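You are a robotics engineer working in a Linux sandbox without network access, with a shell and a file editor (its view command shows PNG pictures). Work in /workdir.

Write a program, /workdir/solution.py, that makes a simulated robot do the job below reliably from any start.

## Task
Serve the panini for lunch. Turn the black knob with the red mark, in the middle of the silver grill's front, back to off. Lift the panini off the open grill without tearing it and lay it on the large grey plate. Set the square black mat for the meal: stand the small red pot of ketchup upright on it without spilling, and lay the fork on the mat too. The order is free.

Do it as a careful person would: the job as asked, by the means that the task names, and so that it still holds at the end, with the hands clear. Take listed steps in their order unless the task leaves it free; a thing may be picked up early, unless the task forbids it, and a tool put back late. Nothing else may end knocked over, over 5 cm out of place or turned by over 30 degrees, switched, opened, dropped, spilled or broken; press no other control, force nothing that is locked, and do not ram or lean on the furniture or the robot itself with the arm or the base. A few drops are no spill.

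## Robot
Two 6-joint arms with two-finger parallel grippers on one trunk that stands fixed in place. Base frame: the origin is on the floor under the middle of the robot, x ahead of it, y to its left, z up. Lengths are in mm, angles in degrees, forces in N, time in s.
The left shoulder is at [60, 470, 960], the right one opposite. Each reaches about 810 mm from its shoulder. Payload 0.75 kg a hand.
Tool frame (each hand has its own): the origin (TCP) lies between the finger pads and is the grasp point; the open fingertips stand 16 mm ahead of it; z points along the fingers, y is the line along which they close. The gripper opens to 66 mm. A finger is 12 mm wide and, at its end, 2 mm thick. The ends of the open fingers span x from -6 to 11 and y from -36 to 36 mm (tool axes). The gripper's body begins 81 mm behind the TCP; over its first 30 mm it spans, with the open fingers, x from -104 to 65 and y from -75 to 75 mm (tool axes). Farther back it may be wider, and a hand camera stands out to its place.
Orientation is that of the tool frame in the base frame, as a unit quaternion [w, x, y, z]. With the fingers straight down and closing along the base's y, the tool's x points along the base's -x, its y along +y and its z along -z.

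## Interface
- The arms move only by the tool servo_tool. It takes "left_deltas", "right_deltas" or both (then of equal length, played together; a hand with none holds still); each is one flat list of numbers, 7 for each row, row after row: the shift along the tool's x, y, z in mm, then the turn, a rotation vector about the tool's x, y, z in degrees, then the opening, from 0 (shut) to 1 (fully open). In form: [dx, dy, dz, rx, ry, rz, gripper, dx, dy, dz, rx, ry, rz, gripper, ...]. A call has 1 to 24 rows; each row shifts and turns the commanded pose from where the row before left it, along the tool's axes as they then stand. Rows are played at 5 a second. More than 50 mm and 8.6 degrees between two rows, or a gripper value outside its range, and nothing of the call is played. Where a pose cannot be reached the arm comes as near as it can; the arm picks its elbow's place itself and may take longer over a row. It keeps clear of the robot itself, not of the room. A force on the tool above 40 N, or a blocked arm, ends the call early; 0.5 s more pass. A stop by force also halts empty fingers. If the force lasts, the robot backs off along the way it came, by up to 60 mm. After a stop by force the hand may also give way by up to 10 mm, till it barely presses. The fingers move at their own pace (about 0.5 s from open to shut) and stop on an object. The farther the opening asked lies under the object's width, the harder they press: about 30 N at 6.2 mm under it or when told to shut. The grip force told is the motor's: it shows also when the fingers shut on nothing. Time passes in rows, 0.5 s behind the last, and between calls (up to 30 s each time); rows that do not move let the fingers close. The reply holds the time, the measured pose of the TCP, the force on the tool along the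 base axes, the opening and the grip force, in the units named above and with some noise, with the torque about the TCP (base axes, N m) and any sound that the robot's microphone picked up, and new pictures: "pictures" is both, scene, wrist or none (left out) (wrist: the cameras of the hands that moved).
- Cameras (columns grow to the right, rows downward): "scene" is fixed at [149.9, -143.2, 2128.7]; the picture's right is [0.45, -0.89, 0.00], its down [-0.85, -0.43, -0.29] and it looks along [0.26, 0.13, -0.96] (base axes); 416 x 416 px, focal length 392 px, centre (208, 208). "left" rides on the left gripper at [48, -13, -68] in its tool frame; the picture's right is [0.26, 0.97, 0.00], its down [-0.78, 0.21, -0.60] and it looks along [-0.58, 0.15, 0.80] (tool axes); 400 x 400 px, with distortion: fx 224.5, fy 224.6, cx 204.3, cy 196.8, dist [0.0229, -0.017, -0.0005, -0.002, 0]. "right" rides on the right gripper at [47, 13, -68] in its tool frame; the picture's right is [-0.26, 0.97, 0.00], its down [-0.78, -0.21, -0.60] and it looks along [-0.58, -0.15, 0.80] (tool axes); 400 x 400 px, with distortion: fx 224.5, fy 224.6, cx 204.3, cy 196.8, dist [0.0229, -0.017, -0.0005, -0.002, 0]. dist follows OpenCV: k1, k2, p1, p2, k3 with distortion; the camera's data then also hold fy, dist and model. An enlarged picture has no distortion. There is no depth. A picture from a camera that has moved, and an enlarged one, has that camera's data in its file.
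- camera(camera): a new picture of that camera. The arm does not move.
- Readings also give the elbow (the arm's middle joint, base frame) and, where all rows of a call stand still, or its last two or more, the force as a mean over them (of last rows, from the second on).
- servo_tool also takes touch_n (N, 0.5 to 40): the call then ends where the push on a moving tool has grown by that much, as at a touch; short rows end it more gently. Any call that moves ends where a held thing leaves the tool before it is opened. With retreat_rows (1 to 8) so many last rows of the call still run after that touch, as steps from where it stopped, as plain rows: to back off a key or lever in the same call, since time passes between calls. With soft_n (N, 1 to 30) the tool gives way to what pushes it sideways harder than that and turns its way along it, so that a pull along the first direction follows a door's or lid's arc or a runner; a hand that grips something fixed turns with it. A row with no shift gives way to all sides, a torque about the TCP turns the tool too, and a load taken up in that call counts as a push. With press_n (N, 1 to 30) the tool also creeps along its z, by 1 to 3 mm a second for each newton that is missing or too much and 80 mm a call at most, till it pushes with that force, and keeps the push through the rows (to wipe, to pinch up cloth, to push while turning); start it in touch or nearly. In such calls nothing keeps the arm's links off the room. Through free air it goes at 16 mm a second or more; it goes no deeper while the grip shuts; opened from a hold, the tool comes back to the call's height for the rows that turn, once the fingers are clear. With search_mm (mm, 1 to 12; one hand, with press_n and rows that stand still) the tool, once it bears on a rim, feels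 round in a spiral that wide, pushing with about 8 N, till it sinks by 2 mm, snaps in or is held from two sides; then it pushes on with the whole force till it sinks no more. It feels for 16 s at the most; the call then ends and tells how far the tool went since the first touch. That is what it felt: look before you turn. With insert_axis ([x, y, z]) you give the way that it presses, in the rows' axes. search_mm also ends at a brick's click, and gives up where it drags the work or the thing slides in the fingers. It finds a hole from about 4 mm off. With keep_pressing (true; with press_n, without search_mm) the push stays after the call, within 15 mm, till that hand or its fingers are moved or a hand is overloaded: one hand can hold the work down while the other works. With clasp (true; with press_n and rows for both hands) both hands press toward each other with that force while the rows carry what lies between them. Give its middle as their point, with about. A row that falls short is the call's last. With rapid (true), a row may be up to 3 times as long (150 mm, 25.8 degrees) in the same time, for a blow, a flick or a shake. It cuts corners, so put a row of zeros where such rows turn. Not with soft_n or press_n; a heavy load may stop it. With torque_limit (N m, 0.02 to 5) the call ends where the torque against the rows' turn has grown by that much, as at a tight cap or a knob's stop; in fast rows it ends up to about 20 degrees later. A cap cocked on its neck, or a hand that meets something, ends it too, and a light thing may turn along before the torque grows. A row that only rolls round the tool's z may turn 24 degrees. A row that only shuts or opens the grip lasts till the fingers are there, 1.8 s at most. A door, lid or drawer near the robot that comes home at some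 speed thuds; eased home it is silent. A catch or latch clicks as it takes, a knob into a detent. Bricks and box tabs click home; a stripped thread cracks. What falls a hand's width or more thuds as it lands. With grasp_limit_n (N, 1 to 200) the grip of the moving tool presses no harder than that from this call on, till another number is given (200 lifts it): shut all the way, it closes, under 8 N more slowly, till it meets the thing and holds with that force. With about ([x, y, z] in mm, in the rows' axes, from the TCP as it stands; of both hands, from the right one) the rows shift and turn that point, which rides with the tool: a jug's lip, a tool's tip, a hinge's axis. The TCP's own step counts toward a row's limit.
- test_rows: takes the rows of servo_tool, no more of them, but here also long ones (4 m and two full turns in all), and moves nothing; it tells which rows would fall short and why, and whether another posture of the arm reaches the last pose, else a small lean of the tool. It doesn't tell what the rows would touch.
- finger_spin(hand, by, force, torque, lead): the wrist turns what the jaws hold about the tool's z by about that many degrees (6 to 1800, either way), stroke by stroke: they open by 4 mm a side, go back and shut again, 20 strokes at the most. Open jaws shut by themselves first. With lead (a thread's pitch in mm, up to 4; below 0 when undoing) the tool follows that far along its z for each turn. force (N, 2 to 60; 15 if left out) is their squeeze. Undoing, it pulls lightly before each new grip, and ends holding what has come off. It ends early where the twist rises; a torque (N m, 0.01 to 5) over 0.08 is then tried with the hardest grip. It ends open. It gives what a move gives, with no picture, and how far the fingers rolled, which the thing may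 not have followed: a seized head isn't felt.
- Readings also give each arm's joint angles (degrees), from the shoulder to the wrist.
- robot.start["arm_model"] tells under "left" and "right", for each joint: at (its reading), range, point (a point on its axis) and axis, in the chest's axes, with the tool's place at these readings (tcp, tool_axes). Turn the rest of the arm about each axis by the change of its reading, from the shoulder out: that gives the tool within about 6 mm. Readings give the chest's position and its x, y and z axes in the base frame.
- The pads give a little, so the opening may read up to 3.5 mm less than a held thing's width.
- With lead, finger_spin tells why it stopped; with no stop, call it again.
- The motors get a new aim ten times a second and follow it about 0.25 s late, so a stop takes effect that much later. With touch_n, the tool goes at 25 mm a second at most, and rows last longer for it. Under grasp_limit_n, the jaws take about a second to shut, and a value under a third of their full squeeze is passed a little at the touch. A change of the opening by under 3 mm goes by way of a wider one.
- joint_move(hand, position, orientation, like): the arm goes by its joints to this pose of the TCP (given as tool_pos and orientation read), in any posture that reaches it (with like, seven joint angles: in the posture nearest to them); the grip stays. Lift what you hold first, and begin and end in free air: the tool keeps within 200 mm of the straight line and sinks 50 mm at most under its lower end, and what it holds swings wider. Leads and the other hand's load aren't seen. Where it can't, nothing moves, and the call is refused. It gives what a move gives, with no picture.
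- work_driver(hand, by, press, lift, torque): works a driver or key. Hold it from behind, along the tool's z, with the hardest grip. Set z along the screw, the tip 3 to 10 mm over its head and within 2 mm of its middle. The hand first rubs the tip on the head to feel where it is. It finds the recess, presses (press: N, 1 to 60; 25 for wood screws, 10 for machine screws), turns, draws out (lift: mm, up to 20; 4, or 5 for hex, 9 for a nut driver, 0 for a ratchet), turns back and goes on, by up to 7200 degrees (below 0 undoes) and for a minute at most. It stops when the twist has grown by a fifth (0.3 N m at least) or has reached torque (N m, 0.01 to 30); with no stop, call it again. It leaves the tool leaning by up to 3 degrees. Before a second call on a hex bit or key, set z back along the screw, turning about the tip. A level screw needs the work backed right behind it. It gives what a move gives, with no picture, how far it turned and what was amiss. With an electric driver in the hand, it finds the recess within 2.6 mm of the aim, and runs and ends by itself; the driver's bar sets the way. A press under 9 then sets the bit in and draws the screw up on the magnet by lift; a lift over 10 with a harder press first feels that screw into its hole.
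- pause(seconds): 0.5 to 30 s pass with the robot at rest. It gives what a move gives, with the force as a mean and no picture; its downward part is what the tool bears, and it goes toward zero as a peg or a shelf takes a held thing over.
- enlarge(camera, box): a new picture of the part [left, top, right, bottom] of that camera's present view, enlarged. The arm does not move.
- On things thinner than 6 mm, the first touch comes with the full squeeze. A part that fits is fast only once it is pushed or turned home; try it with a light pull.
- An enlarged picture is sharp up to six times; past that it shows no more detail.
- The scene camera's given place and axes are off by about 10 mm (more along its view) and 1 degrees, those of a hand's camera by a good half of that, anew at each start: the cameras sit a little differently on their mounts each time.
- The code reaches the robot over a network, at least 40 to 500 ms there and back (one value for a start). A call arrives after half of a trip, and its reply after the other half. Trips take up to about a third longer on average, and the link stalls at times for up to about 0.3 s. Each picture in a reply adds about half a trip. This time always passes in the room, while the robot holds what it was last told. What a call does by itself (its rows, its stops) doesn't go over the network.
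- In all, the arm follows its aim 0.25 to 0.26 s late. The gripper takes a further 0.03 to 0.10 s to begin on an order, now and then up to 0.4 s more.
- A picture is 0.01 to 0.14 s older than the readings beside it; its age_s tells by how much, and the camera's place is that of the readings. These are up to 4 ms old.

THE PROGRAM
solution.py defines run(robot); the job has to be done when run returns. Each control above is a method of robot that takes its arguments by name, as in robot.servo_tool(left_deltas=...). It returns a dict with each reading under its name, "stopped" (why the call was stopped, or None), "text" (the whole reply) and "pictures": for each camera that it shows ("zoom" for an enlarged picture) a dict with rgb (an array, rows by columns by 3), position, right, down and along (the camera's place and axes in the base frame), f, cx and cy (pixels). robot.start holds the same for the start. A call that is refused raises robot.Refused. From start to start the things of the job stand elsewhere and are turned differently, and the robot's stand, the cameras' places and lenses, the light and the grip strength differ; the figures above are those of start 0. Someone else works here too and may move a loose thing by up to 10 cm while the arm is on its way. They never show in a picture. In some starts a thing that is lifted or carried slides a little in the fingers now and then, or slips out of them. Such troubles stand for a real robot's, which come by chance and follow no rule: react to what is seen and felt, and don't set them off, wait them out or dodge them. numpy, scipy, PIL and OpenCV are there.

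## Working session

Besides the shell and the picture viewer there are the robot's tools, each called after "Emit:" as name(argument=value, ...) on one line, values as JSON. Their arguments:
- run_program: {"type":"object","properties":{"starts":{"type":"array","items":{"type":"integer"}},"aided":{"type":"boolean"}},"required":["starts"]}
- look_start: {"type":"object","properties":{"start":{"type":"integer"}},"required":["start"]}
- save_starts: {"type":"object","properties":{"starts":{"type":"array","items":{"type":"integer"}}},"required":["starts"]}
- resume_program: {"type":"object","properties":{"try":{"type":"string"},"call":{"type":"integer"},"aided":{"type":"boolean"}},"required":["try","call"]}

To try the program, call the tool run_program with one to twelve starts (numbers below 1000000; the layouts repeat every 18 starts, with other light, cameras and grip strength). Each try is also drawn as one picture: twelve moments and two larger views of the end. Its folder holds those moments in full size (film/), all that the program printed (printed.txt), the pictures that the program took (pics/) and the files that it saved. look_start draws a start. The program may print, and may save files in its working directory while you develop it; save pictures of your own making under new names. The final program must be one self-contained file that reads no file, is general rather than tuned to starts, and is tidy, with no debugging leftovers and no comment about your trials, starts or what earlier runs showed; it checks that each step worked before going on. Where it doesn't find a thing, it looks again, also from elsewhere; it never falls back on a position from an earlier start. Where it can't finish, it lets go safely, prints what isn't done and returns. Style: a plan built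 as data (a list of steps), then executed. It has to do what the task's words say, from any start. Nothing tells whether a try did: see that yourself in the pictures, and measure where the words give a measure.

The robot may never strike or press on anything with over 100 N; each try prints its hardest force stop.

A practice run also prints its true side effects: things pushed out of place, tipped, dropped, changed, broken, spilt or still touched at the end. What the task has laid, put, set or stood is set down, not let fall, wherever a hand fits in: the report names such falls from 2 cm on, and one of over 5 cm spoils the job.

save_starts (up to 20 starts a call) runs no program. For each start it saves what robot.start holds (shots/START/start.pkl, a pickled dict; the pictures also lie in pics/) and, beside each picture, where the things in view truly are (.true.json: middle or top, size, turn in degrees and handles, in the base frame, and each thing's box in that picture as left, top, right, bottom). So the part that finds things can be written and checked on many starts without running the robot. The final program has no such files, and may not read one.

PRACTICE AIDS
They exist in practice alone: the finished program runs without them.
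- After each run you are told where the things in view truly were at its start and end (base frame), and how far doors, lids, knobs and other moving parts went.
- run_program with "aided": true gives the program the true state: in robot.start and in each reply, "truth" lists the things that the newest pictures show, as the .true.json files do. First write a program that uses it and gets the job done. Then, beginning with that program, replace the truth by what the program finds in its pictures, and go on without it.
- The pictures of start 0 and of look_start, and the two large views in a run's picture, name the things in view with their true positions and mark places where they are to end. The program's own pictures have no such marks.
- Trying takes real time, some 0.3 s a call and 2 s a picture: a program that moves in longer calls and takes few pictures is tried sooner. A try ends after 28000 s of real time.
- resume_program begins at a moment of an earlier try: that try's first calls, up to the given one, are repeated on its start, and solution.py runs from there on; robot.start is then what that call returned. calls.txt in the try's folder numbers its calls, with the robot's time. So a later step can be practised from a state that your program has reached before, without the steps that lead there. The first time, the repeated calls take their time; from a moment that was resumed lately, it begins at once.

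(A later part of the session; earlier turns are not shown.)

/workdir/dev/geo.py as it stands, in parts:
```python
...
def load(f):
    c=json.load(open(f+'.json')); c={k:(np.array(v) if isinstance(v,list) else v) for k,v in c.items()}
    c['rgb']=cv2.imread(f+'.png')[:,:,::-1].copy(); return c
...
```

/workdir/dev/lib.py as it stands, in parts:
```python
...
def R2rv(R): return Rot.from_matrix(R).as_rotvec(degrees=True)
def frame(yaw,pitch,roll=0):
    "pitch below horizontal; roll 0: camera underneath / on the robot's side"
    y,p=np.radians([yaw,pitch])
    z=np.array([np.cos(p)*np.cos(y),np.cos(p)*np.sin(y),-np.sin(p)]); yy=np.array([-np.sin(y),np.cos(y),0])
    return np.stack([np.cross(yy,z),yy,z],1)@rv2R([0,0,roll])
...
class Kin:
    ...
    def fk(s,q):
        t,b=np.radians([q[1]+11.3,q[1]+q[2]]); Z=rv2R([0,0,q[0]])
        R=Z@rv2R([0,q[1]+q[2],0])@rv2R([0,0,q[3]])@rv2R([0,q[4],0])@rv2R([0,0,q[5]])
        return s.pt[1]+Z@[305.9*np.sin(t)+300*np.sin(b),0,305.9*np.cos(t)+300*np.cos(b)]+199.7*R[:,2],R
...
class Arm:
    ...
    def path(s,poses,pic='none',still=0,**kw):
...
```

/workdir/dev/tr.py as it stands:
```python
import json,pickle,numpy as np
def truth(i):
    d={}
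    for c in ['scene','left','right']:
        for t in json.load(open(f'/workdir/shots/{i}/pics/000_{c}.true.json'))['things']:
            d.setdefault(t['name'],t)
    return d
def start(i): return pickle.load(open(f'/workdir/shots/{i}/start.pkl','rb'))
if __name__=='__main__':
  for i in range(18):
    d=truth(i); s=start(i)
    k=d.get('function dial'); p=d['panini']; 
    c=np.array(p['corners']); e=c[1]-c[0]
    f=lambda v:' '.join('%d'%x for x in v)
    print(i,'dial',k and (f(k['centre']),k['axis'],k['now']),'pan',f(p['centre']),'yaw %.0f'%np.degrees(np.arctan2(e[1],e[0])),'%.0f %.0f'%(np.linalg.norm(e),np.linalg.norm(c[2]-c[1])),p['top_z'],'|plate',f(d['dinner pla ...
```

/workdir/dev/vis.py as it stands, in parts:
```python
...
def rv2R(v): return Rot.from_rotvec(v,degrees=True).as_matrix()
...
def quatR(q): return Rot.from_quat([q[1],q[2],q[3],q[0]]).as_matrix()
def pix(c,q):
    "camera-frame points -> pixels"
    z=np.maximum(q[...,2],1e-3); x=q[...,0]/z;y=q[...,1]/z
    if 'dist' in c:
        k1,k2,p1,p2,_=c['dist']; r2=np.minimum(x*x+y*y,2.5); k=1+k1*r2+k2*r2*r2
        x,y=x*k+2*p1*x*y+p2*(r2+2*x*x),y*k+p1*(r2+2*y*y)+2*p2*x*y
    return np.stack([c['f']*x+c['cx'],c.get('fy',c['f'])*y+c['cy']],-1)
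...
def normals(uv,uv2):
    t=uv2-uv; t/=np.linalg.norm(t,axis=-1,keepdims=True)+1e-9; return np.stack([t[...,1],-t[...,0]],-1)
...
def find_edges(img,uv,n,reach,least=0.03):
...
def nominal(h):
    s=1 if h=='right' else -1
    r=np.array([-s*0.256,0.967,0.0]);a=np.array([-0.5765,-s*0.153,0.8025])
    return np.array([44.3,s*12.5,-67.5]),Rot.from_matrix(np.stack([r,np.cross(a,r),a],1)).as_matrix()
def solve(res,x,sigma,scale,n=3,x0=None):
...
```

View /workdir/v/a.png

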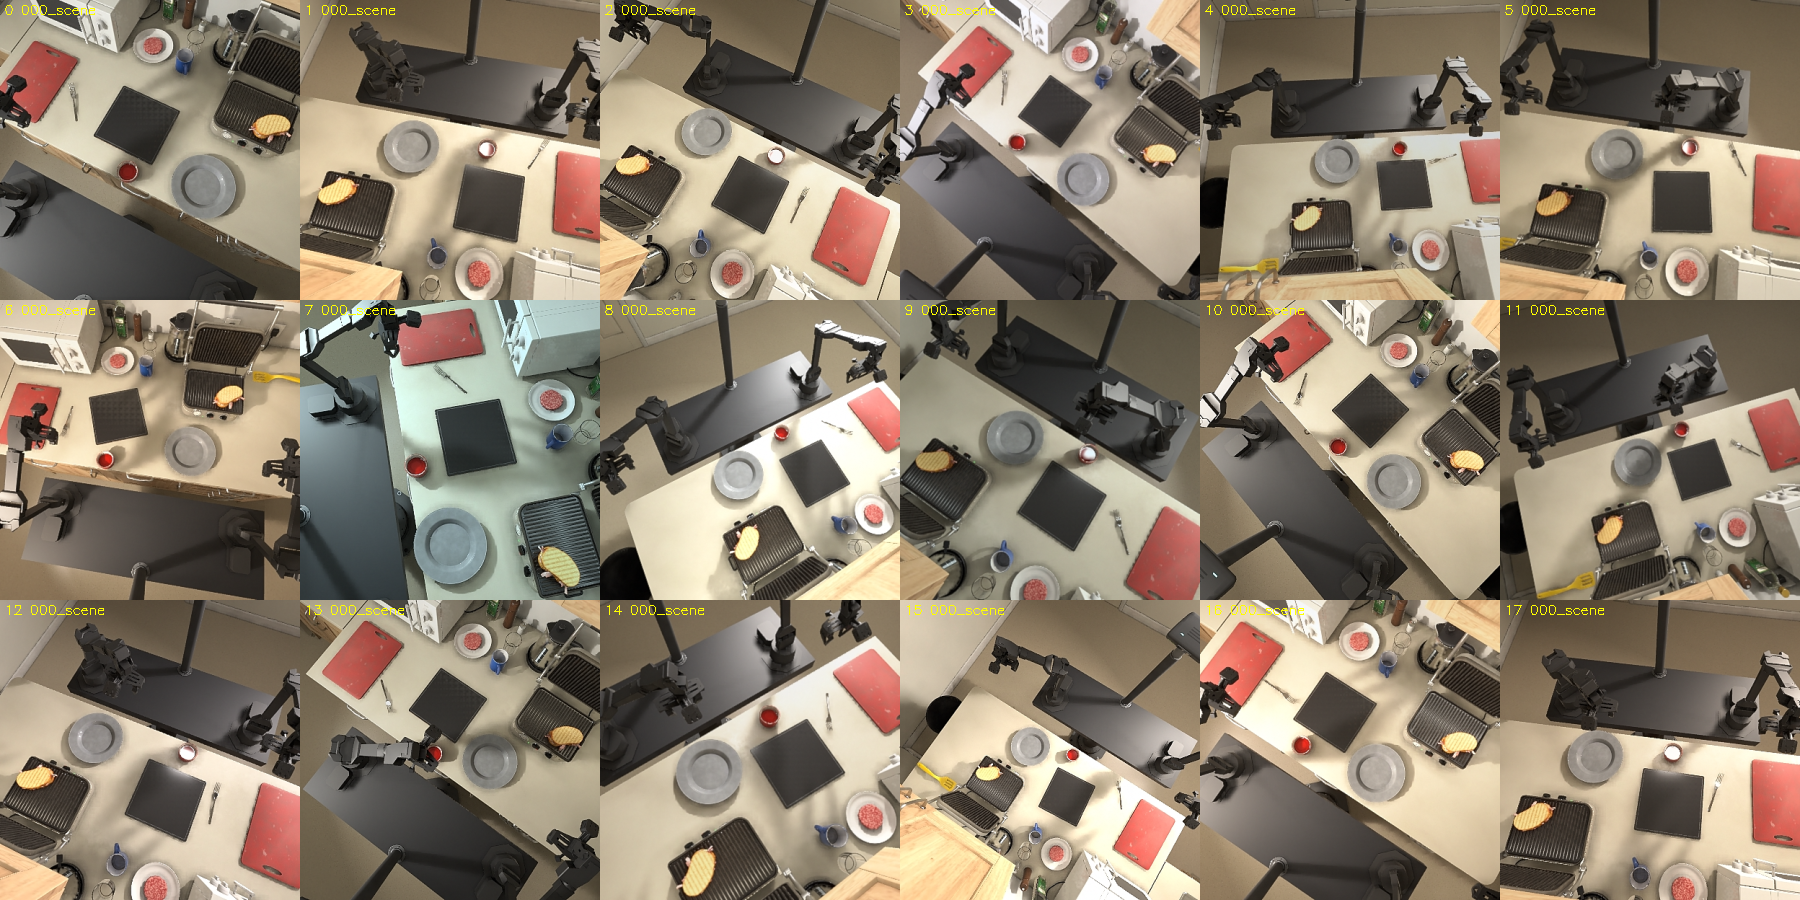

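```bash
cd /workdir; cat > dev/pm.py <<'E'
import sys; sys.path.insert(0,'dev')
from vis import *; import pickle
from scipy.optimize import least_squares
np.set_printoptions(suppress=True,precision=2,linewidth=170)
sh,MX=pickle.load(open('dev/fing.pkl','rb'))
d=pickle.load(open('runs/017_start3/data.pkl','rb'))
E=[e for e in d['D'] if e['tag']=='knob']
x=MX[(3,'right')];mp,mR=nominal('right');mp=mp+x[:3];mR=rv2R(x[3:])@mR
def cam(e,x):
    o=e['o'];p=np.array(o['right_tool_pos']);R=rv2R(x[3:])@quatR(o['right_orientation']);z=e['z'];c=o['pictures']['right']
    return p+x[:3]+R@mp,R@mR
O=np.array([631,-298,955.7]);A=np.stack([[0,1,0],[.1736,0,.9848],[-.9848,0,.1736]],1)
def pr(e,x,P):
    p,R=cam(e,x);return pix(e['z'],(O+P@A.T-p)@R)
# hub, led, mark, disc centre, heat centre (hand-read)
pts=[[(316,134),(248,104),(168,145),(191,149),(68,159)],[(733,169),(650,129),(550,188),(579,184),(428,197)],[(1161,196),(1059,147),(935,224),(971,217),None],[(1513,229),(1449,178),(1367,224),(1383,222),None],[(211,648),(160,594),(90,629),(92,626),None],[(784,529),(666,504),(556,602),(598,585),(485,625)],[(1152,594),(1078,574),(993,594),(1018,611),(885,628)]]
pts=[[None if p is None else (p[0]%400,p[1]%400) for p in r] for r in pts]
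def res(v):
    P=np.array([v[0:3],v[3:6],v[6:9],[0,0,v[9]],[-72,0,v[9]]]);X=v[10:].reshape(-1,6);r=[]
    for e,x,q in zip(E,X,pts):
        uv=pr(e,x,P)
        for i,p in enumerate(q):
            if p: r+=list((uv[i]-p)/(1 if i<3 else 3))
    return np.r_[r,((X-X.mean(0))/[2.5,2.5,2.5,.6,.6,.6]).ravel(),X.mean(0)[:3]/5,(v[9]-3)*3]
v=least_squares(res,np.r_[78,0,3,39,-24,0,-10,2,22,3,np.tile([0,0,0,-1.5,-5,3.5],7)]).x
print(v[:10],v[10:].reshape(-1,6),res(v)[:60],sep='\n');X=v[10:].reshape(-1,6)
ims=[]
for e,x in zip(E,X):
    for n in [3]:
        U,V=np.meshgrid(np.arange(115,-105,-.25)*-1+10,np.arange(60,-50,-.25));uv=pr(e,x,np.stack([-U+10,V,U*0+n],-1)).astype(np.float32)
        im=cv2.remap(e['z']['rgb'][:,:,::-1],uv[...,0],uv[...,1],cv2.INTER_CUBIC)
        for u in range(-100,116,10): cv2.line(im,(int((115-u)*4),0),(int((115-u)*4),8 if u else 30),(255,0,0))
        for w in range(-40,61,10): cv2.line(im,(0,int((60-w)*4)),(8 if w else 30,int((60-w)*4)),(255,0,0))
        ims.append(im)
cv2.imwrite('v/a.png',np.vstack([np.hstack(ims[i:i+2]) for i in(0,3,5)]))
pickle.dump(X,open('dev/pm.pkl','wb'))
E
python dev/pm.py
```

```text
[ 66.25  -0.27   2.89  32.25 -20.15   1.02 -10.22   2.42  19.4    3.01]
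[[  3.03  11.94  -3.7   -7.01  -3.97   3.19]
 [  0.48  14.38  -2.44  -7.21  -3.87   3.28]
 [ -0.44  14.28  -1.59  -6.97  -3.84   3.5 ]
 [  2.89   7.36  -5.08  -6.58  -3.89   2.75]
 [  2.6    8.05 -10.79  -5.98  -3.95   2.29]
 [  1.93   9.96  -1.01  -6.94  -3.71   3.3 ]
 [  1.49   5.77  -6.05  -6.91  -3.51   3.03]]
[-0.54 -0.24  0.36  0.06  0.48  0.06  0.33 -0.39 -0.73  0.91  0.   -0.49  0.17  0.21  0.3   0.12  0.44  0.03 -1.04  0.78  0.4  -0.33 -0.12  0.34 -0.25  0.35  0.73 -0.79
 -0.11  0.12  0.21  0.22  0.16 -0.3  -1.38  0.02 -0.32  0.99 -0.39  0.03  0.35 -1.17  0.03  0.79 -0.01  0.15 -0.29 -0.61  0.14  0.68  0.52  0.71  0.26 -0.89  0.07 -0.08
 -0.17 -0.18 -0.62  0.78]
```

View /workdir/v/a.png

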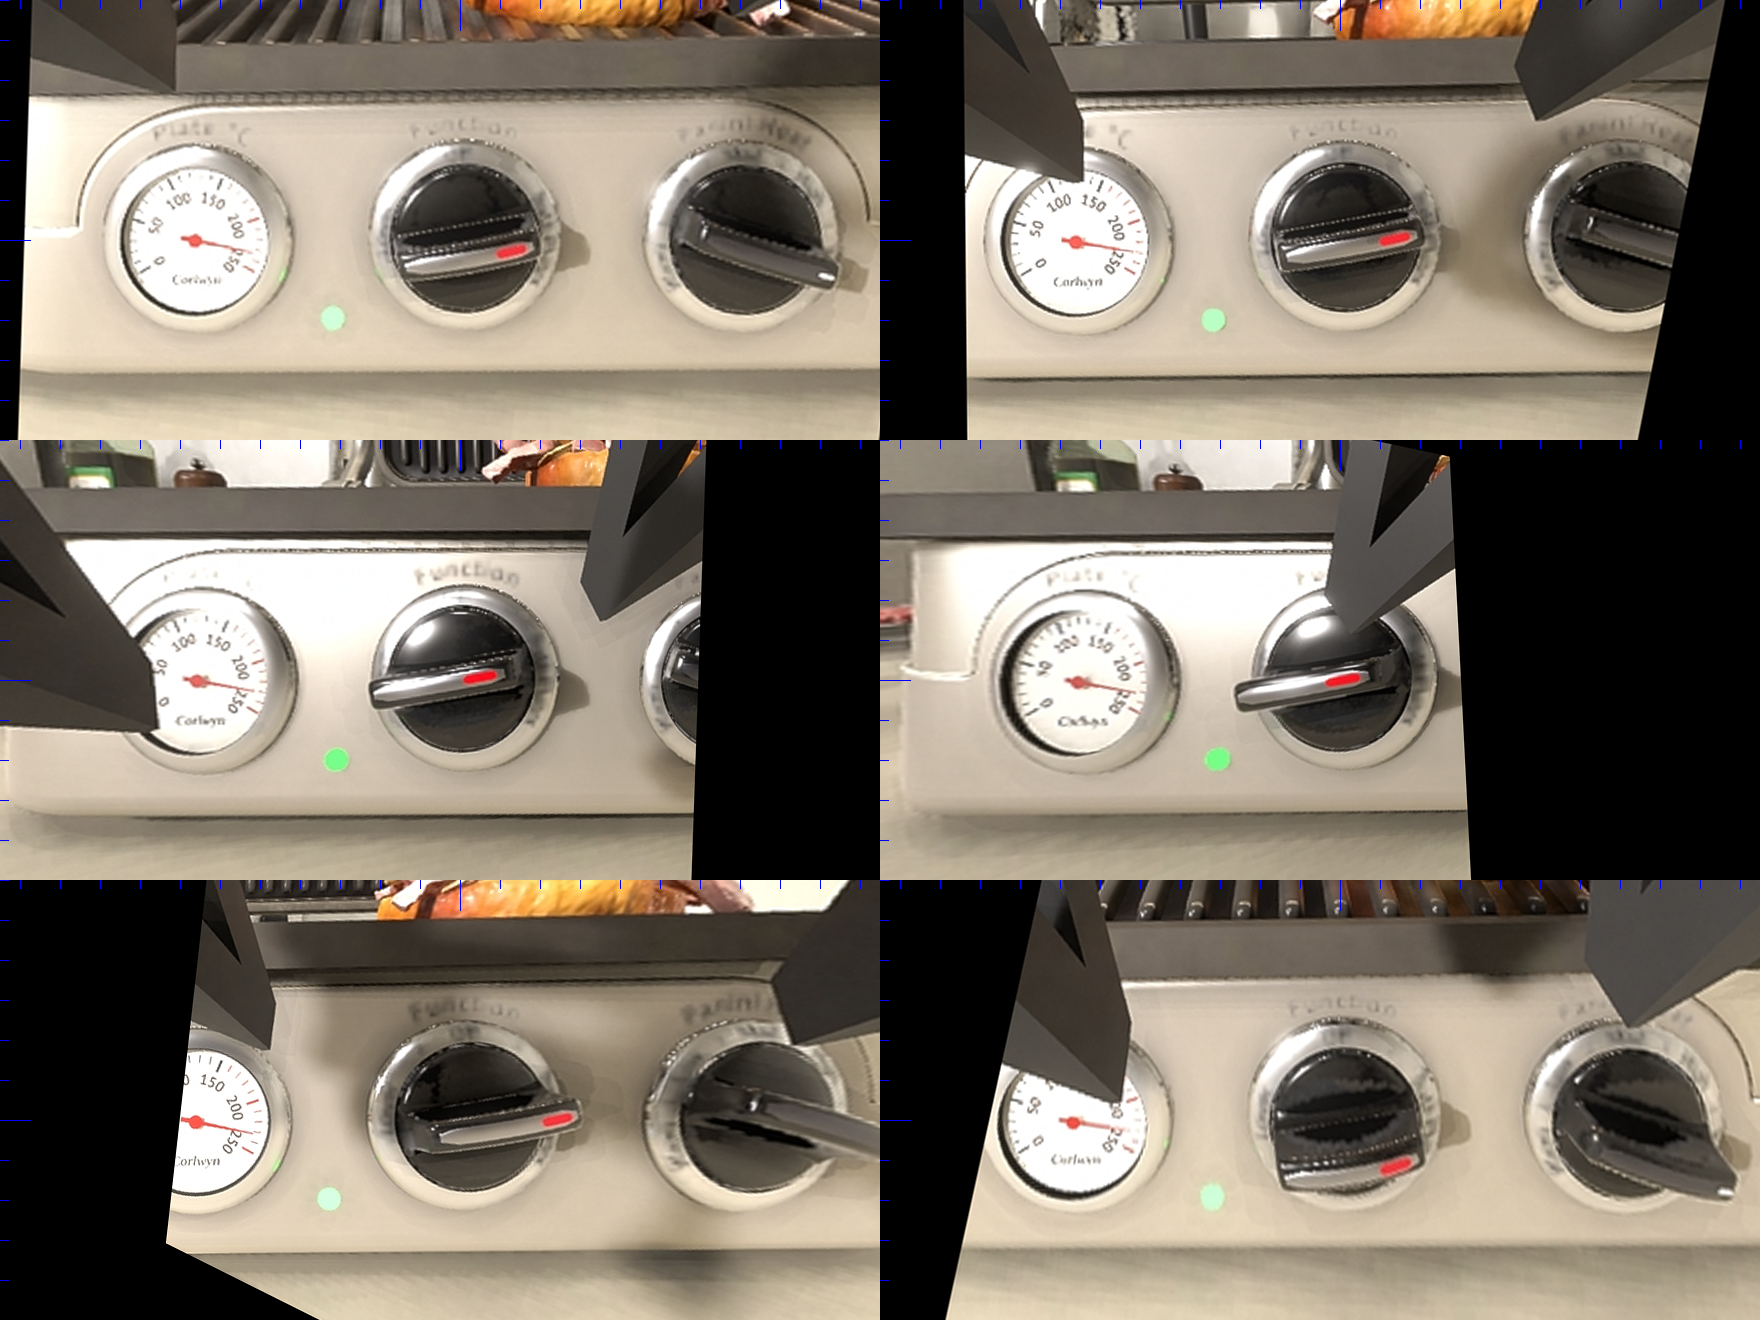

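```bash
cd /workdir; cat > dev/err2.py <<'E'
import sys; sys.path.insert(0,'dev')
from lib import *
O=pickle.load(open('dev/err.pkl','rb'))
from tr import start
k0=Kin(start(3),'right')
def jac(q):
    p,R=k0.fk(q);Jm=[]
    for e in np.eye(6):
        p1,R1=k0.fk(q+0.01*e);Jm.append(np.r_[p1-p,R2rv(R1@R.T)]/0.01)
    return np.array(Jm).T,R
d=pickle.load(open('runs/017_start3/data.pkl','rb'));X=pickle.load(open('dev/pm.pkl','rb'))
O[(3,'right')]+=[(e['q'],0,0,x,0,99) for e,x in zip(d['D'],X)]
W=np.array([1/2,1/2,1/2,3,3,3])
for k,v in O.items():
    sg=np.array([-1,1,1,-1,1,-1]) if k[1]=='left' else 1
    v=[e for e in v if e[4]<0.3 and e[5]>50]
    A=[]
    for e in v:
        Jm,R=jac(e[0]*sg);Z=np.zeros((3,3));A.append(np.c_[Jm,np.r_[R,Z],np.r_[Z,R]]*W[:,None])
    A=np.vstack(A);b=np.concatenate([e[3]*W for e in v])
    x=np.linalg.solve(A.T@A+np.diag(1/np.r_[[4]*6,[2]*3,[.7]*3]**2),A.T@b); r=(b-A@x).reshape(-1,6)/W
    print(k,'joints',x[:6],'tool',x[6:],'rms %.2f %.2f'%(r[:,:3].std(),r[:,3:].std()))
    if k[0]!=0:
      for e,rr in zip(v,r): print('   ',(e[0]*sg).round(0),'dp',e[3][:3],'dR',e[3][3:],'res',rr)
E
python dev/err2.py
```

```text
(0, 'left') joints [-0.9 -2.4  3.1  0.5 -3.8 -1.5] tool [ 3.8 -0.5  4.  -0.4 -0.5 -0. ] rms 2.12 0.19
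(0, 'right') joints [ 1.6 -1.1  1.6 -3.8 -1.4  0.3] tool [0.8 0.4 4.5 0.5 0.3 0. ] rms 1.63 0.34
(3, 'left') joints [-0.5  1.3 -1.7  2.1  1.9  1.1] tool [ 1.  -1.4 -1.5 -1.2 -0.6  0. ] rms 2.38 0.33
    [-35.  21.  42.   0. 116.  -6.] dp [0.6 2.7 2.5] dR [ 3.1 -0.5 -0.6] res [ 0.9  0.9  3.3 -0.2  0.4  0.1]
    [-31.  20.  44.   0. 115.  28.] dp [-0.3  5.  -0.4] dR [ 2.3 -1.  -0.7] res [ 0.2  2.2  0.3 -0.3 -0.1  0. ]
    [-38.  20.  45.  -0. 115. -49.] dp [-1.3  1.9 -0.4] dR [ 3.8 -0.5 -0.6] res [-2.2  1.   0.3 -0.  -0.2  0.2]
    [-34.  24.  42.  -1. 123.  -5.] dp [-1.2  3.4  1.2] dR [ 2.8 -0.8 -1.1] res [-1.   1.9  1.3 -0.4 -0.  -0.1]
    [-34.  31.  42.   1. 103.  -5.] dp [-1.   3.1 -2.7] dR [ 3.1 -1.3 -0.9] res [-0.2  1.1 -0.7 -0.3 -0.3 -0. ]
    [-26.  22.  51.  -0.  97.  64.] dp [ 1.7  4.2 -2.6] dR [ 2.2 -0.8 -1.1] res [ 2.   0.3 -0.5 -0.  -0.  -0. ]
    [-20.  12.  71.  -3.  77.  99.] dp [-0.3  3.8 -6.2] dR [ 1.6 -0.9 -1.8] res [-1.1 -0.2 -3.8 -0.3 -0.7 -0.1]
    [-33.  -2.  96.  14.  59.  62.] dp [ 3.5  3.  -1.3] dR [ 2.7 -1.2 -1.9] res [ 1.4  0.6 -1.6  0.1 -0.1 -0.4]
    [-11. -10. 110. -21.  38. 150.] dp [ 1.4 -1.8 -6.5] dR [ 2.1  0.2 -3.2] res [-0.2 -2.  -3.6  0.2 -0.2 -0. ]
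    [-11. -13. 117. -34.  27. 175.] dp [ 2.  -5.2 -5.2] dR [ 2.2  0.4 -3.8] res [ 0.2 -2.3 -2.6  0.2  0.1 -0.1]
    [-20.  12.  70.  -3.  78.  99.] dp [-0.3  3.6 -6. ] dR [ 1.7 -0.9 -1.7] res [-1.1 -0.5 -3.6 -0.2 -0.7 -0.1]
    [-35.  22.  42.  -0. 116.  -6.] dp [3.4 0.5 9.1] dR [ 3.2  0.4 -0.3] res [ 3.7 -1.3  9.9 -0.1  1.3  0.3]
    [-38.  25.  43.   1. 102. -68.] dp [-0.1  0.2 -1.6] dR [ 4.1 -0.1 -0.5] res [-1.1 -0.8  0.2  0.1 -0.1  0.2]
    [-37.  26.  45.   3.  85. -97.] dp [ 3.6 -3.1 -2.1] dR [ 4.6  0.9 -0.2] res [ 2.1 -4.   0.5  0.6  0.3  0.3]
    [ -35.    0.   85.    5.   50. -127.] dp [ 4.3 -1.9 -1.9] dR [ 4.  1. -1.] res [ 1.  -1.3 -1.   0.   0.1  0.1]
    [-38.  27.  42.   3.  91. -78.] dp [ 1.5 -2.2 -2.6] dR [ 4.5  0.2 -0.1] res [ 0.5 -3.1  0.   0.4  0.   0.3]
    [-35.  21.  43.  -0. 116.  -6.] dp [1.9 1.5 5. ] dR [ 3.2 -0.1 -0.5] res [ 2.1 -0.3  5.8 -0.1  0.8  0.2]
(3, 'right') joints [ 1.6  0.8 -0.7 -3.7 -0.5 -3.2] tool [ 2.7  1.1  2.5  2.2 -1.6 -0.1] rms 2.26 0.60
    [ 53.  21.  42.  -0. 117.   5.] dp [-2.   4.9 -5.1] dR [-2.  -4.9  3.6] res [-2.2  1.8  0.2  0.   0.6  0.4]
    [ 47.  20.  45.  -0. 115. -40.] dp [-1.2  1.9 -3.2] dR [-1.1 -4.8  3.5] res [-3.3  0.7  2.  -0.6  0.1  0.2]
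    [ 52.  29.  44.  -1. 102.   4.] dp [-2.8  4.7 -7.3] dR [-2.  -5.4  3.9] res [-2.3  1.4 -1.5  0.3  0.5  0.3]
    [ 54.  22.  42.  -0. 117.   6.] dp [-2.5  5.  -8.4] dR [-1.6 -5.   3.6] res [-2.6  1.9 -3.1  0.4  0.5  0.3]
    [ 54.  22.  42.   0. 117.   6.] dp [-2.   4.8 -4.7] dR [-1.8 -4.9  3.6] res [-2.1  1.7  0.7  0.1  0.7  0.4]
    [ 28.   3. 101. -31.  39.  45.] dp [ 3.  11.9 -3.7] dR [-7.  -4.   3.2] res [-0.3  1.  -3.  -0.2 -0.5 -0.3]
    [ 26.   9. 103. -45.  29.  59.] dp [ 0.5 14.4 -2.4] dR [-7.2 -3.9  3.3] res [-2.  -0.  -1.1 -0.5 -0.6 -0.4]
    [ 24.  15.  99. -47.  26.  60.] dp [-0.4 14.3 -1.6] dR [-7.  -3.8  3.5] res [-2.6 -1.2  0.4 -0.2 -0.7 -0.3]
    [ 11.  12. 102.  40.  23. -50.] dp [ 2.9  7.4 -5.1] dR [-6.6 -3.9  2.7] res [ 3.5 -3.6  3.2 -0.6  0.4 -0.5]
    [  5.  17.  95.  55.  46. -82.] dp [  2.6   8.1 -10.8] dR [-6.  -4.   2.3] res [ 5.4 -0.5  2.5 -1.5  0.6 -0.7]
    [ 35.  25.  82. -53.  60.  87.] dp [ 1.9 10.  -1. ] dR [-6.9 -3.7  3.3] res [-2.8 -4.1 -2.7 -0.  -2.2 -0.1]
    [21. 27. 55. -5. 84. 21.] dp [ 1.5  5.8 -6. ] dR [-6.9 -3.5  3. ] res [-0.5  1.1 -1.2 -0.7 -0.3 -0.6]
(16, 'left') joints [-0.7 -0.2  0.4  1.7 -0.  -2.6] tool [ 1.7 -0.2  2.4 -1.5 -0.2 -0.1] rms 1.87 0.29
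    [-37.  22.  42.  -0. 116.  -6.] dp [ 2.4 -1.8  6.8] dR [ 2.6 -0.1  2.9] res [ 4.5 -3.3  9.6  0.   1.6  0.1]
    [-32.  20.  45.   0. 115.  29.] dp [-2.1  0.5 -2.4] dR [ 2.3 -2.3  2.6] res [-0.5 -1.7  0.4  0.2 -0.2 -0.1]
    [-35.  23.  46.  -1. 122.  -6.] dp [-2.9  0.9 -2.7] dR [ 3.  -2.   2.4] res [-0.3 -0.8 -0.3  0.  -0.   0.1]
    [-35.  31.  41.   0. 103.  -5.] dp [-3.   3.3 -4.5] dR [ 2.  -1.8  2.5] res [-0.8  2.2 -1.6 -0.4 -0.2 -0.1]
    [-26.  16.  61.  -1.  93.  64.] dp [-0.9  3.1 -3.7] dR [ 0.9 -2.   2.4] res [-0.2  0.6 -0.4 -0.1 -0.1 -0. ]
    [-21.   7.  77.  -3.  76. 100.] dp [-0.9  2.7 -4.9] dR [-0.3 -1.6  1.9] res [-1.1  0.6 -1.3 -0.3 -0.4 -0. ]
    [-34.  -7. 101.  14.  59.  62.] dp [ 0.4  2.6 -5. ] dR [-0.4 -2.4  1.6] res [-0.1  0.5 -2.7 -0.2 -0.3  0.2]
    [-11. -14. 114. -22.  39. 152.] dp [ 0.7 -0.9 -3.6] dR [-1.1  0.1  0.1] res [ 0.6 -0.4  0.5  0.   0.1 -0.2]
    [-11. -17. 121. -36.  28. 175.] dp [ 0.5 -2.8 -2.8] dR [-1.   0.4 -0.5] res [ 0.6 -0.8  1.   0.3  0.  -0.1]
    [ -3.   1.  93. -30.  58. 172.] dp [ 1.5 -1.1 -3.4] dR [-0.6  0.9  0.3] res [ 1.6  0.   1.7  0.3 -0.  -0.3]
    [-21.   7.  77.  -3.  76. 100.] dp [-1.2  2.7 -5.1] dR [-0.3 -1.7  1.9] res [-1.3  0.6 -1.5 -0.3 -0.5 -0. ]
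    [-37.  22.  42.  -0. 116.  -6.] dp [-4.   2.  -4.2] dR [ 2.7 -1.6  2.7] res [-1.9  0.6 -1.3  0.1  0.  -0.1]
    [-39.  26.  42.   2. 102. -68.] dp [-2.4 -0.2 -4.2] dR [ 2.3 -0.1  2.9] res [-0.8  0.3 -1.3 -0.  -0.1  0.1]
    [-38.  23.  49.   3.  83. -98.] dp [-1.2 -0.8 -3.7] dR [1.3 0.7 2.5] res [-0.4  0.9 -1.3  0.  -0.2  0.2]
    [ -36.   -4.   90.    6.   49. -128.] dp [-0.3 -2.5 -3.4] dR [0.3 1.5 1.1] res [-0.1 -0.  -1.5  0.1  0.   0.2]
    [-40.  27.  41.   3.  92. -79.] dp [-1.9 -0.8 -3.7] dR [1.7 0.4 2.8] res [-0.6  0.5 -1.1 -0.1 -0.1  0.1]
    [-37.  22.  42.  -0. 116.  -6.] dp [-3.4  1.5 -4.4] dR [ 2.6 -1.9  2.8] res [-1.3  0.  -1.6  0.1 -0.2  0.1]
(16, 'right') joints [ 0.  -0.9  1.3 -0.8 -0.2 -1.6] tool [-0.5 -1.6  3.4  0.7  0.4 -0. ] rms 2.11 0.50
    [ 57.  20.  44.   0. 116.  38.] dp [ 1.2 -7.  -6.2] dR [-0.9 -0.7  1.5] res [ 0.2 -1.4 -3.1  0.4 -0.4  0.2]
    [ 48.  20.  44.  -0. 116. -40.] dp [ 2.5 -6.1 -1.8] dR [-0.9 -1.1  1.4] res [ 1.5 -2.3  1.2  0.1  0.   0.1]
    [ 53.  29.  44.  -0. 102.   4.] dp [ 1.8 -3.  -1.9] dR [-2.  -1.1  1.3] res [ 0.1  1.7  0.6 -0.5 -0.2 -0.1]
    [ 57.  24.  43.  -1. 102.  68.] dp [  2.6 -10.8  -3.1] dR [0.1 0.4 1.1] res [ 1.8 -5.3 -0.1  1.5  0.6 -0.2]
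    [50. 26. 45.  9. 80. 72.] dp [-0.7  1.  -2.2] dR [-2.8 -0.5  1.2] res [-1.1  5.   1.6 -1.3  0.2 -0.2]
    [ 45.  27.  42.   0. 101. -63.] dp [ 0.4 -3.4 -4.4] dR [-0.8 -1.7  1.5] res [-0.8 -0.6 -2.   0.2 -0.3  0.2]
    [ 43.  18.  62.   2.  79. -75.] dp [-0.1 -0.7 -2.4] dR [-1.2 -1.4  1.2] res [-0.6  2.   0.5 -0.2  0.2 -0. ]
```

```bash
cd /workdir; python - <<'E'
import sys; sys.path.insert(0,'/workdir/dev')
from tr import *
for i in (5,11):
    d=truth(i); print(d['heat dial'],d['function dial'])
print(d['fork'],d['ramekin'])
E
cat > dev/fm.py <<'E'
import sys; sys.path.insert(0,'dev')
from vis import *; import pickle
from scipy.optimize import least_squares
np.set_printoptions(suppress=True,precision=2,linewidth=170)
sh,MX=pickle.load(open('dev/fing.pkl','rb'))
d=pickle.load(open('runs/017_start3/data.pkl','rb'))
E=[e for e in d['D'] if e['tag']=='fork']
ims=[]
for e in E: ims.append(cv2.resize(e['o']['pictures']['left']['rgb'][:,:,::-1],None,fx=1.5,fy=1.5,interpolation=cv2.INTER_CUBIC))
ims.append(ims[0]*0)
cv2.imwrite('v/a.png',np.vstack([np.hstack(ims[i:i+3]) for i in(0,3)]))
E
python dev/fm.py
```

```text
{'name': 'heat dial', 'centre': [622.0, -320.0, 956.0], 'handles': [[618.0, -320.0, 957.0]], 'moves': 'turns', 'axis': [0.98, 0.0, -0.17], 'pivot': [631.0, -320.0, 955.0], 'now': 216.0, 'shut_open': [0.0, 216.0], 'box': [84, 252, 95, 258]} {'name': 'function dial', 'centre': [622.0, -248.0, 957.0], 'handles': [[619.0, -248.0, 958.0]], 'moves': 'turns', 'axis': [0.98, 0.0, -0.17], 'pivot': [631.0, -248.0, 956.0], 'now': 80.5, 'shut_open': [0.0, 80.0], 'box': [103, 255, 115, 261]}
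{'name': 'heat dial', 'centre': [672.0, -320.0, 956.0], 'handles': [[668.0, -320.0, 957.0]], 'moves': 'turns', 'axis': [0.98, 0.0, -0.17], 'pivot': [681.0, -320.0, 955.0], 'now': 216.0, 'shut_open': [0.0, 216.0], 'box': [145, 287, 155, 294]} {'name': 'function dial', 'centre': [672.0, -248.0, 957.0], 'handles': [[669.0, -248.0, 958.0]], 'moves': 'turns', 'axis': [0.98, 0.0, -0.17], 'pivot': [681.0, -248.0, 956.0], 'now': 80.5, 'shut_open': [0.0, 80.0], 'box': [163, 281, 172, 288]}
{'name': 'fork', 'centre': [574.0, 527.0, 921.0], 'size': [195.0, 25.0, 22.0], 'yaw': -135.0, 'tilt': 0, 'foot_top_z': [910.0, 932.0], 'handles': [[593.0, 546.0, 917.0]], 'box': [319, 192, 361, 217]} {'name': 'ramekin', 'centre': [364.0, 202.0, 933.0], 'size': [90.0, 88.0, 46.0], 'yaw': -77.0, 'tilt': 0, 'foot_top_z': [910.0, 956.0], 'box': [241, 168, 263, 191]}
```

View /workdir/v/a.png

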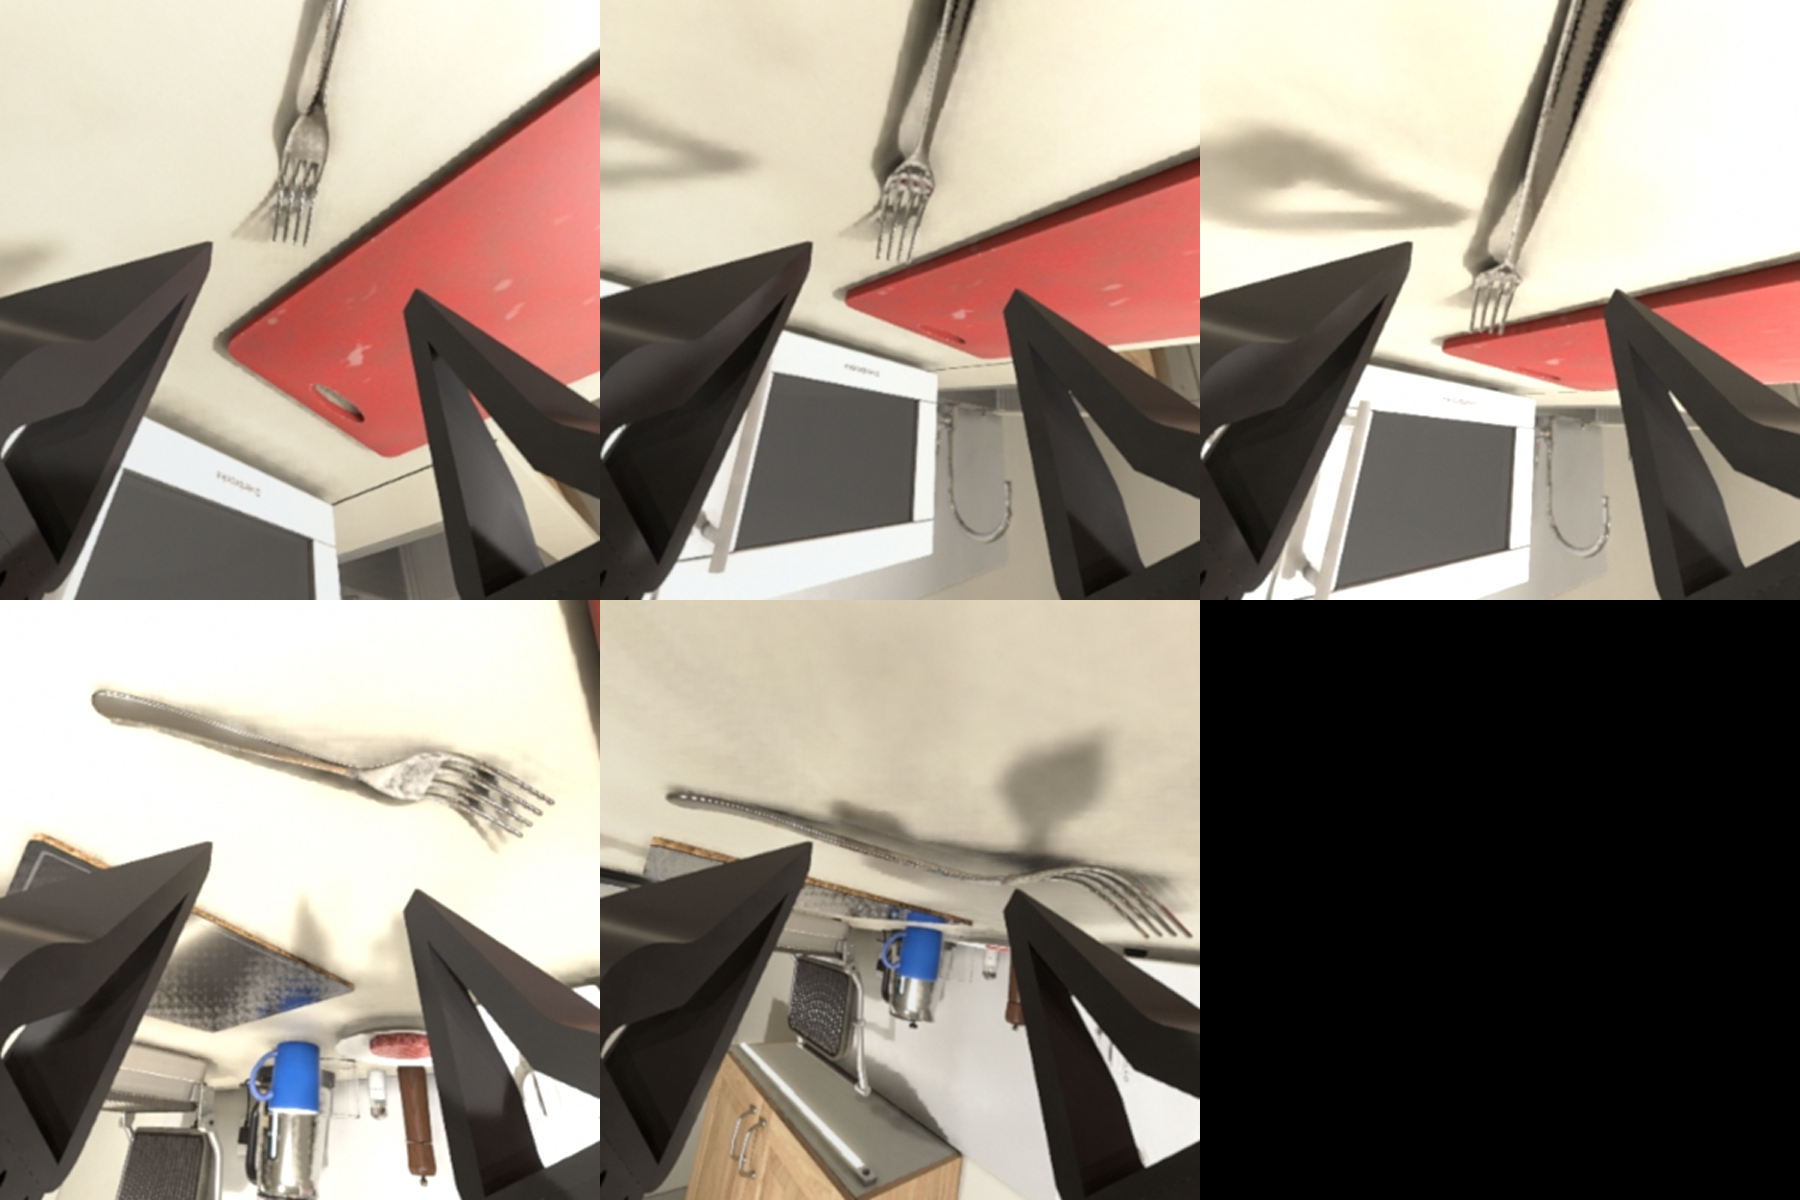

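```bash
mkdir -p /workdir/src && cd /workdir && cat > src/p1_geo.py <<'E'
"""Serves the panini: grill off, panini on the plate, ketchup pot and fork on the mat.

Lengths are in mm and angles in degrees, in the base frame. The scene camera finds the things;
the hand cameras measure them closely and, in doing so, the offsets of the arms' joints.
"""
import itertools
from dataclasses import dataclass, field
from typing import Callable

import cv2
import numpy as np
from scipy import ndimage
from scipy.spatial.transform import Rotation

UP = np.array([0.0, 0.0, 1.0])
COUNTER = 910.0


class Trouble(Exception):
    """A step did not go as planned; it may be tried again."""


# ---------------------------------------------------------------- geometry

def turn(vector):
    return cv2.Rodrigues(np.radians(np.asarray(vector, float)))[0]


def turn_vector(matrix):
    return Rotation.from_matrix(matrix).as_rotvec(degrees=True)


def wrap(angle, period=360.0):
    return (angle + period / 2) % period - period / 2


def heading(yaw):
    yaw = np.radians(yaw)
    return np.stack([np.cos(yaw), np.sin(yaw), np.zeros_like(yaw)], -1)


def bearing(vector):
    return np.degrees(np.arctan2(vector[..., 1], vector[..., 0]))


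def flat_distance(a, b):
    return np.linalg.norm(np.asarray(a)[..., :2] - np.asarray(b)[..., :2], axis=-1)


def attitude(yaw, pitch, roll=0.0):
    """Tool axes; pitch is below the horizontal, and at roll 0 the camera is underneath."""
    return turn([0, 0, yaw]) @ turn([0, 90 + pitch, 0]) @ turn([0, 0, roll])


def axes_of(pose):
    """A thing's pose is x, y, z, yaw and two small tilts about the base's x and y."""
    return turn([pose[4], pose[5], 0]) @ turn([0, 0, pose[3]])


def placed(points, pose):
    return np.asarray(points) @ axes_of(pose).T + pose[:3]


UPPER_ARM, FOREARM, HAND, ELBOW_SKEW = 305.9, 300.0, 199.7, 11.3
JOINT_RANGE = np.array([[-175, 175], [-104, 70], [2, 178], [-175, 175], [-105, 126], [-175, 175]])


def forward(shoulder, joints):
    """Place and axes of the tool."""
    base = turn([0, 0, joints[0]])
    upper = base @ turn([0, joints[1] + ELBOW_SKEW, 0])
    fore = base @ turn([0, joints[1] + joints[2], 0])
    axes = fore @ turn([0, 0, joints[3]]) @ turn([0, joints[4], 0]) @ turn([0, 0, joints[5]])
    return shoulder + UPPER_ARM * upper[:, 2] + FOREARM * fore[:, 2] + HAND * axes[:, 2], axes


def inverse(shoulder, place, axes, near):
    """The joints nearest to those given that put the tool there, or as far out as the arm goes."""
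    wrist = place - HAND * axes[:, 2] - shoulder
    span = min(np.linalg.norm(wrist), UPPER_ARM + FOREARM - 1)
    bend = np.arccos((span**2 - UPPER_ARM**2 - FOREARM**2) / (2 * UPPER_ARM * FOREARM))
    rise = np.arccos((span**2 + UPPER_ARM**2 - FOREARM**2) / (2 * UPPER_ARM * span))
    lean = np.arctan2(np.hypot(wrist[0], wrist[1]), wrist[2]) - rise
    arm = [bearing(wrist), np.degrees(lean) - ELBOW_SKEW, np.degrees(bend) + ELBOW_SKEW]
    rest = (turn([0, 0, arm[0]]) @ turn([0, arm[1] + arm[2], 0])).T @ axes
    twist = bearing(rest[:, 2])
    flex = np.degrees(np.arccos(np.clip(rest[2, 2], -1, 1)))
    roll = np.degrees(np.arctan2(rest[2, 1], -rest[2, 0]))
    postures = [arm + [twist, flex, roll], arm + [wrap(twist + 180), -flex, wrap(roll + 180)]]
    return min(np.array(postures), key=lambda joints: np.abs(joints - near).sum())
E
cat > src/p2_view.py <<'E'


# ---------------------------------------------------------------- pictures

def lightness(rgb):
    return np.log(rgb.mean(2) + 25)


def redness(rgb):
    return np.log(rgb[..., 0] + 20) - np.log(rgb[..., 1] + 20)


def warmth(rgb):
    return (rgb[..., 0] - rgb[..., 2]) / 128


def paleness(rgb):
    """High on the beige counter, also in shadow, and low on grey china."""
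    return 2 * np.log(rgb[..., 0] + 20) - 1.5 * np.log(rgb[..., 2] + 20)


class View:
    """A picture and where it was taken from; a hand camera's place depends on the joint offsets."""

    def __init__(self, picture, stand=None, offsets=np.zeros(6), doubt=np.eye(6)):
        self.picture = picture
        self.rgb = picture["rgb"].astype(np.float32)
        self.size = len(self.rgb)
        given = (np.array(picture["position"], float),
                 np.stack([picture["right"], picture["down"], picture["along"]], 1))
        self.stand = stand or (lambda _: given)
        self.offsets, self.doubt = offsets, doubt
        self.hidden = np.zeros(self.rgb.shape[:2], bool)
        self.channels = {}

    def channel(self, measure):
        if measure not in self.channels:
            self.channels[measure] = measure(self.rgb)
        return self.channels[measure]

    @property
    def position(self):
        return self.stand(self.offsets)[0]

    def mm_per_pixel(self, place):
        return np.linalg.norm(place[:3] - self.position) / self.picture["f"]

    def lens(self, points):
        """Pixels of points given in the camera's own axes."""
        picture = self.picture
        depth = np.maximum(points[..., 2], 1e-3)
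        x, y = points[..., 0] / depth, points[..., 1] / depth
        if "dist" in picture:
            k1, k2, p1, p2, _ = picture["dist"]
            r2 = np.minimum(x * x + y * y, 2.5)
            gain = 1 + k1 * r2 + k2 * r2 * r2 + 2 * p1 * y + 2 * p2 * x
            x, y = x * gain + p2 * r2, y * gain + p1 * r2
        return np.stack([picture["f"] * x + picture["cx"],
                         picture.get("fy", picture["f"]) * y + picture["cy"]], -1)

    def pixels(self, points, offsets=None):
        position, axes = self.stand(self.offsets if offsets is None else offsets)
        return self.lens((points - position) @ axes)

    def pick(self, image, pixels):
        """The image's nearest values, and whether those pixels are in plain view."""
        at = np.clip(pixels + 0.5, 0, self.size - 1).astype(np.int32)
        column, row = at[..., 0], at[..., 1]
        inside = (np.minimum(row, column) > 2) & (np.maximum(row, column) < self.size - 3)
        return image[row, column], inside & ~self.hidden[row, column]


def sample(image, pixels):
    return ndimage.map_coordinates(image, [pixels[..., 1], pixels[..., 0]], order=1, mode="nearest")
E
cat > dev/pm2.py <<'E'
import sys; sys.path.insert(0,'dev')
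exec(open('src/p1_geo.py').read()+open('src/p2_view.py').read())
from vis import nominal,find_edges,normals,solve; import pickle
np.set_printoptions(suppress=True,precision=2,linewidth=170)
sh,MX=pickle.load(open('dev/fing.pkl','rb'))
d=pickle.load(open('runs/017_start3/data.pkl','rb'))
E=[e for e in d['D'] if e['tag']=='knob']
x=MX[(3,'right')];mp,mR=nominal('right');mp=mp+x[:3]+[2.5,0,0];mR=turn(x[3:])@mR
S=np.array([60,-470,960.])
O=np.array([631,-298,955.7]);A=np.stack([[0,1,0],[.1736,0,.9848],[-.9848,0,.1736]],1)
t=np.linspace(0,2*np.pi,40,endpoint=False)
def model(m):
    P=[];T=[]
    def circ(u,v,n,r,s): P.append(np.c_[u+r*np.cos(t),v+r*np.sin(t),n+0*t]);T.append(s*np.c_[-np.sin(t),np.cos(t),0*t])
    def line(u0,u1,v,n,s): u=np.linspace(u0,u1,25);P.append(np.c_[u,v+0*u,n+0*u]);T.append(s*np.c_[1+0*u,0*u,0*u])
    circ(0,0,m[0],m[1],1);circ(-72,m[2],m[0],m[3],1);circ(m[4],m[5],m[6],m[7],-1);circ(m[8],m[9],m[10],m[11],-1)
    line(-110,110,m[12],m[13],1);line(-100,100,m[14],m[15],-1)
    return np.vstack(P)@A.T+O,np.vstack(T)@A.T
m0=np.array([3,19.7,-.5,19.5,69.5,-.3,3,18.7,34,-21.3,1,3,38,4,-35,0])
V=[]
for e in E:
    for c in (e['z'],e['o']['pictures']['right']):
        V.append((len(V)//2,View(c)))
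X0=pickle.load(open('dev/pm.pkl','rb'))
def stand(e,off,x):
    p,R=forward(S,e['q']+off);R=turn(x[3:])@R;return p+x[:3]+R@mp,R@mR
def pr(i,v,P,par):
    p,R=stand(E[i],par[16:22],par[25:].reshape(-1,6)[i]);return v.lens((P+par[22:25]-p)@R)
par=np.r_[m0,1.6,.8,-.7,-3.7,-.5,-3.2,np.zeros(3+42)];par0=par.copy()
sig=np.r_[[3]*16,[2]*6,4,4,3,np.tile([1,1,1,.3,.3,.3],7)]
pts=[[(316,134),(248,104)],[(333,169),(250,129)],[(361,196),(259,147)],[(313,229),(249,178)],[(211,248),(160,194)],[(384,129),(266,104)],[(352,194),(278,174)]]
def r0(par): return np.concatenate([(pr(i,V[2*i][1],np.array([par[4:7],par[8:11],[0,0,3]])@A.T+O,par)-(pts[i]+[(lambda p,R:V[2*i][1].lens((np.array([0,0,3])@A.T+O-p)@R))(*(lambda p,R:(p+X0[i][:3]+turn(X0[i][3:])@R@(mp-[2.5,0,0]),turn(X0[i][3:])@R@mR))(*forward(S,E[i]['q'])))])).ravel() for i in range(7)])
par=solve(r0,par,np.r_[[.01]*16,sig[16:]],10,3,par0)
for reach in (8,6,4,3,2,2):
    P,T=model(par[:16]);Q=[]
    for i,v in V:
        uv=pr(i,v,P,par);n=normals(uv,pr(i,v,P+T*.3,par));g=v.channel(lightness)
        q,ok=find_edges(g,uv,n,reach,0.04)
        gg=np.log(v.rgb[...,1]+20)-np.log(v.rgb[...,0]+20);q2,ok2=find_edges(gg,uv,n,reach,0.02);q[120:160]=q2[120:160];ok[120:160]=ok2[120:160]
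        Q.append((q,n,ok))
    def res(par):
        P,T=model(par[:16]);return np.concatenate([((pr(i,v,P,par)-q)*n).sum(1)[ok] for (i,v),(q,n,ok) in zip(V,Q)])/1.5
    par=solve(res,par,sig,reach/5,2,par0);r=res(par)*1.5;print(reach,np.median(abs(r)),par[:25])
print(par[25:].reshape(-1,6))
P,T=model(par[:16]);ims=[]
for i,v in V[::2][:6]:
    im=cv2.resize(v.picture['rgb'][:,:,::-1],None,fx=1.5,fy=1.5,interpolation=cv2.INTER_CUBIC)
    for u,w in pr(i,v,P,par): cv2.circle(im,(int(u*1.5+.75),int(w*1.5+.75)),1,(255,0,255),-1)
    ims.append(im)
cv2.imwrite('v/a.png',np.vstack([np.hstack(ims[i:i+3]) for i in(0,3)]))
pickle.dump((par,[stand(E[i],par[16:22],par[25:].reshape(-1,6)[i]) for i in range(7)]),open('dev/pm2.pkl','wb'))
E
python dev/pm2.py
```

```text
8 0.3157396632736402 [  3.69  19.4   -1.05  19.3   70.75  -0.47   2.1   18.83  35.23 -22.09   0.27   3.15  36.85   2.25 -37.82  -1.92  -0.19   0.27  -0.13  -3.3   -1.51  -4.78   8.4  -12.98
   0.33]
6 0.29685591716056703 [  3.7   19.43  -1.06  19.31  70.92  -0.44   2.13  18.87  35.28 -22.08   0.34   3.17  36.93   2.46 -37.91  -2.07  -0.13   0.18  -0.04  -3.29  -1.56  -4.73   8.17 -12.4
   0.5 ]
4 0.2652956920781512 [  3.48  19.47  -1.2   19.29  70.84  -0.3    2.46  18.85  35.27 -22.     0.46   3.16  37.22   2.69 -37.87  -2.02   0.06   0.14   0.02  -3.26  -1.57  -4.61   7.25 -10.42
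   0.52]
3 0.23382940127076712 [  3.18  19.49  -1.26  19.32  70.8   -0.15   2.67  18.87  35.26 -21.88   0.56   3.16  37.64   3.   -37.78  -1.97   0.17   0.16   0.06  -3.19  -1.56  -4.57   6.4   -9.22
  -0.05]
2 0.20149638459009994 [  3.13  19.5   -1.29  19.33  70.96  -0.05   2.67  18.99  35.32 -21.85   0.63   3.17  37.76   3.09 -37.79  -1.9    0.33   0.2    0.06  -3.16  -1.55  -4.5    5.9   -7.56
  -0.63]
2 0.19887910997513403 [  3.13  19.5   -1.28  19.32  70.98  -0.05   2.6   18.99  35.32 -21.86   0.59   3.17  37.81   3.1  -37.75  -1.83   0.34   0.22   0.04  -3.17  -1.54  -4.48   5.92  -7.54
  -0.71]
[[-0.02 -0.7   0.46 -0.09 -0.03 -0.13]
 [-0.36  0.23 -0.03 -0.03 -0.06 -0.13]
 [-0.66  0.98 -0.56  0.03 -0.1  -0.06]
 [ 0.67  0.02  0.02  0.23 -0.16 -0.16]
 [-0.04  0.19  0.12  0.34 -0.08 -0.27]
 [-0.18  0.28 -0.2  -0.37  0.14 -0.17]
 [ 0.22 -0.54  0.26 -0.51 -0.04  0.31]]
```

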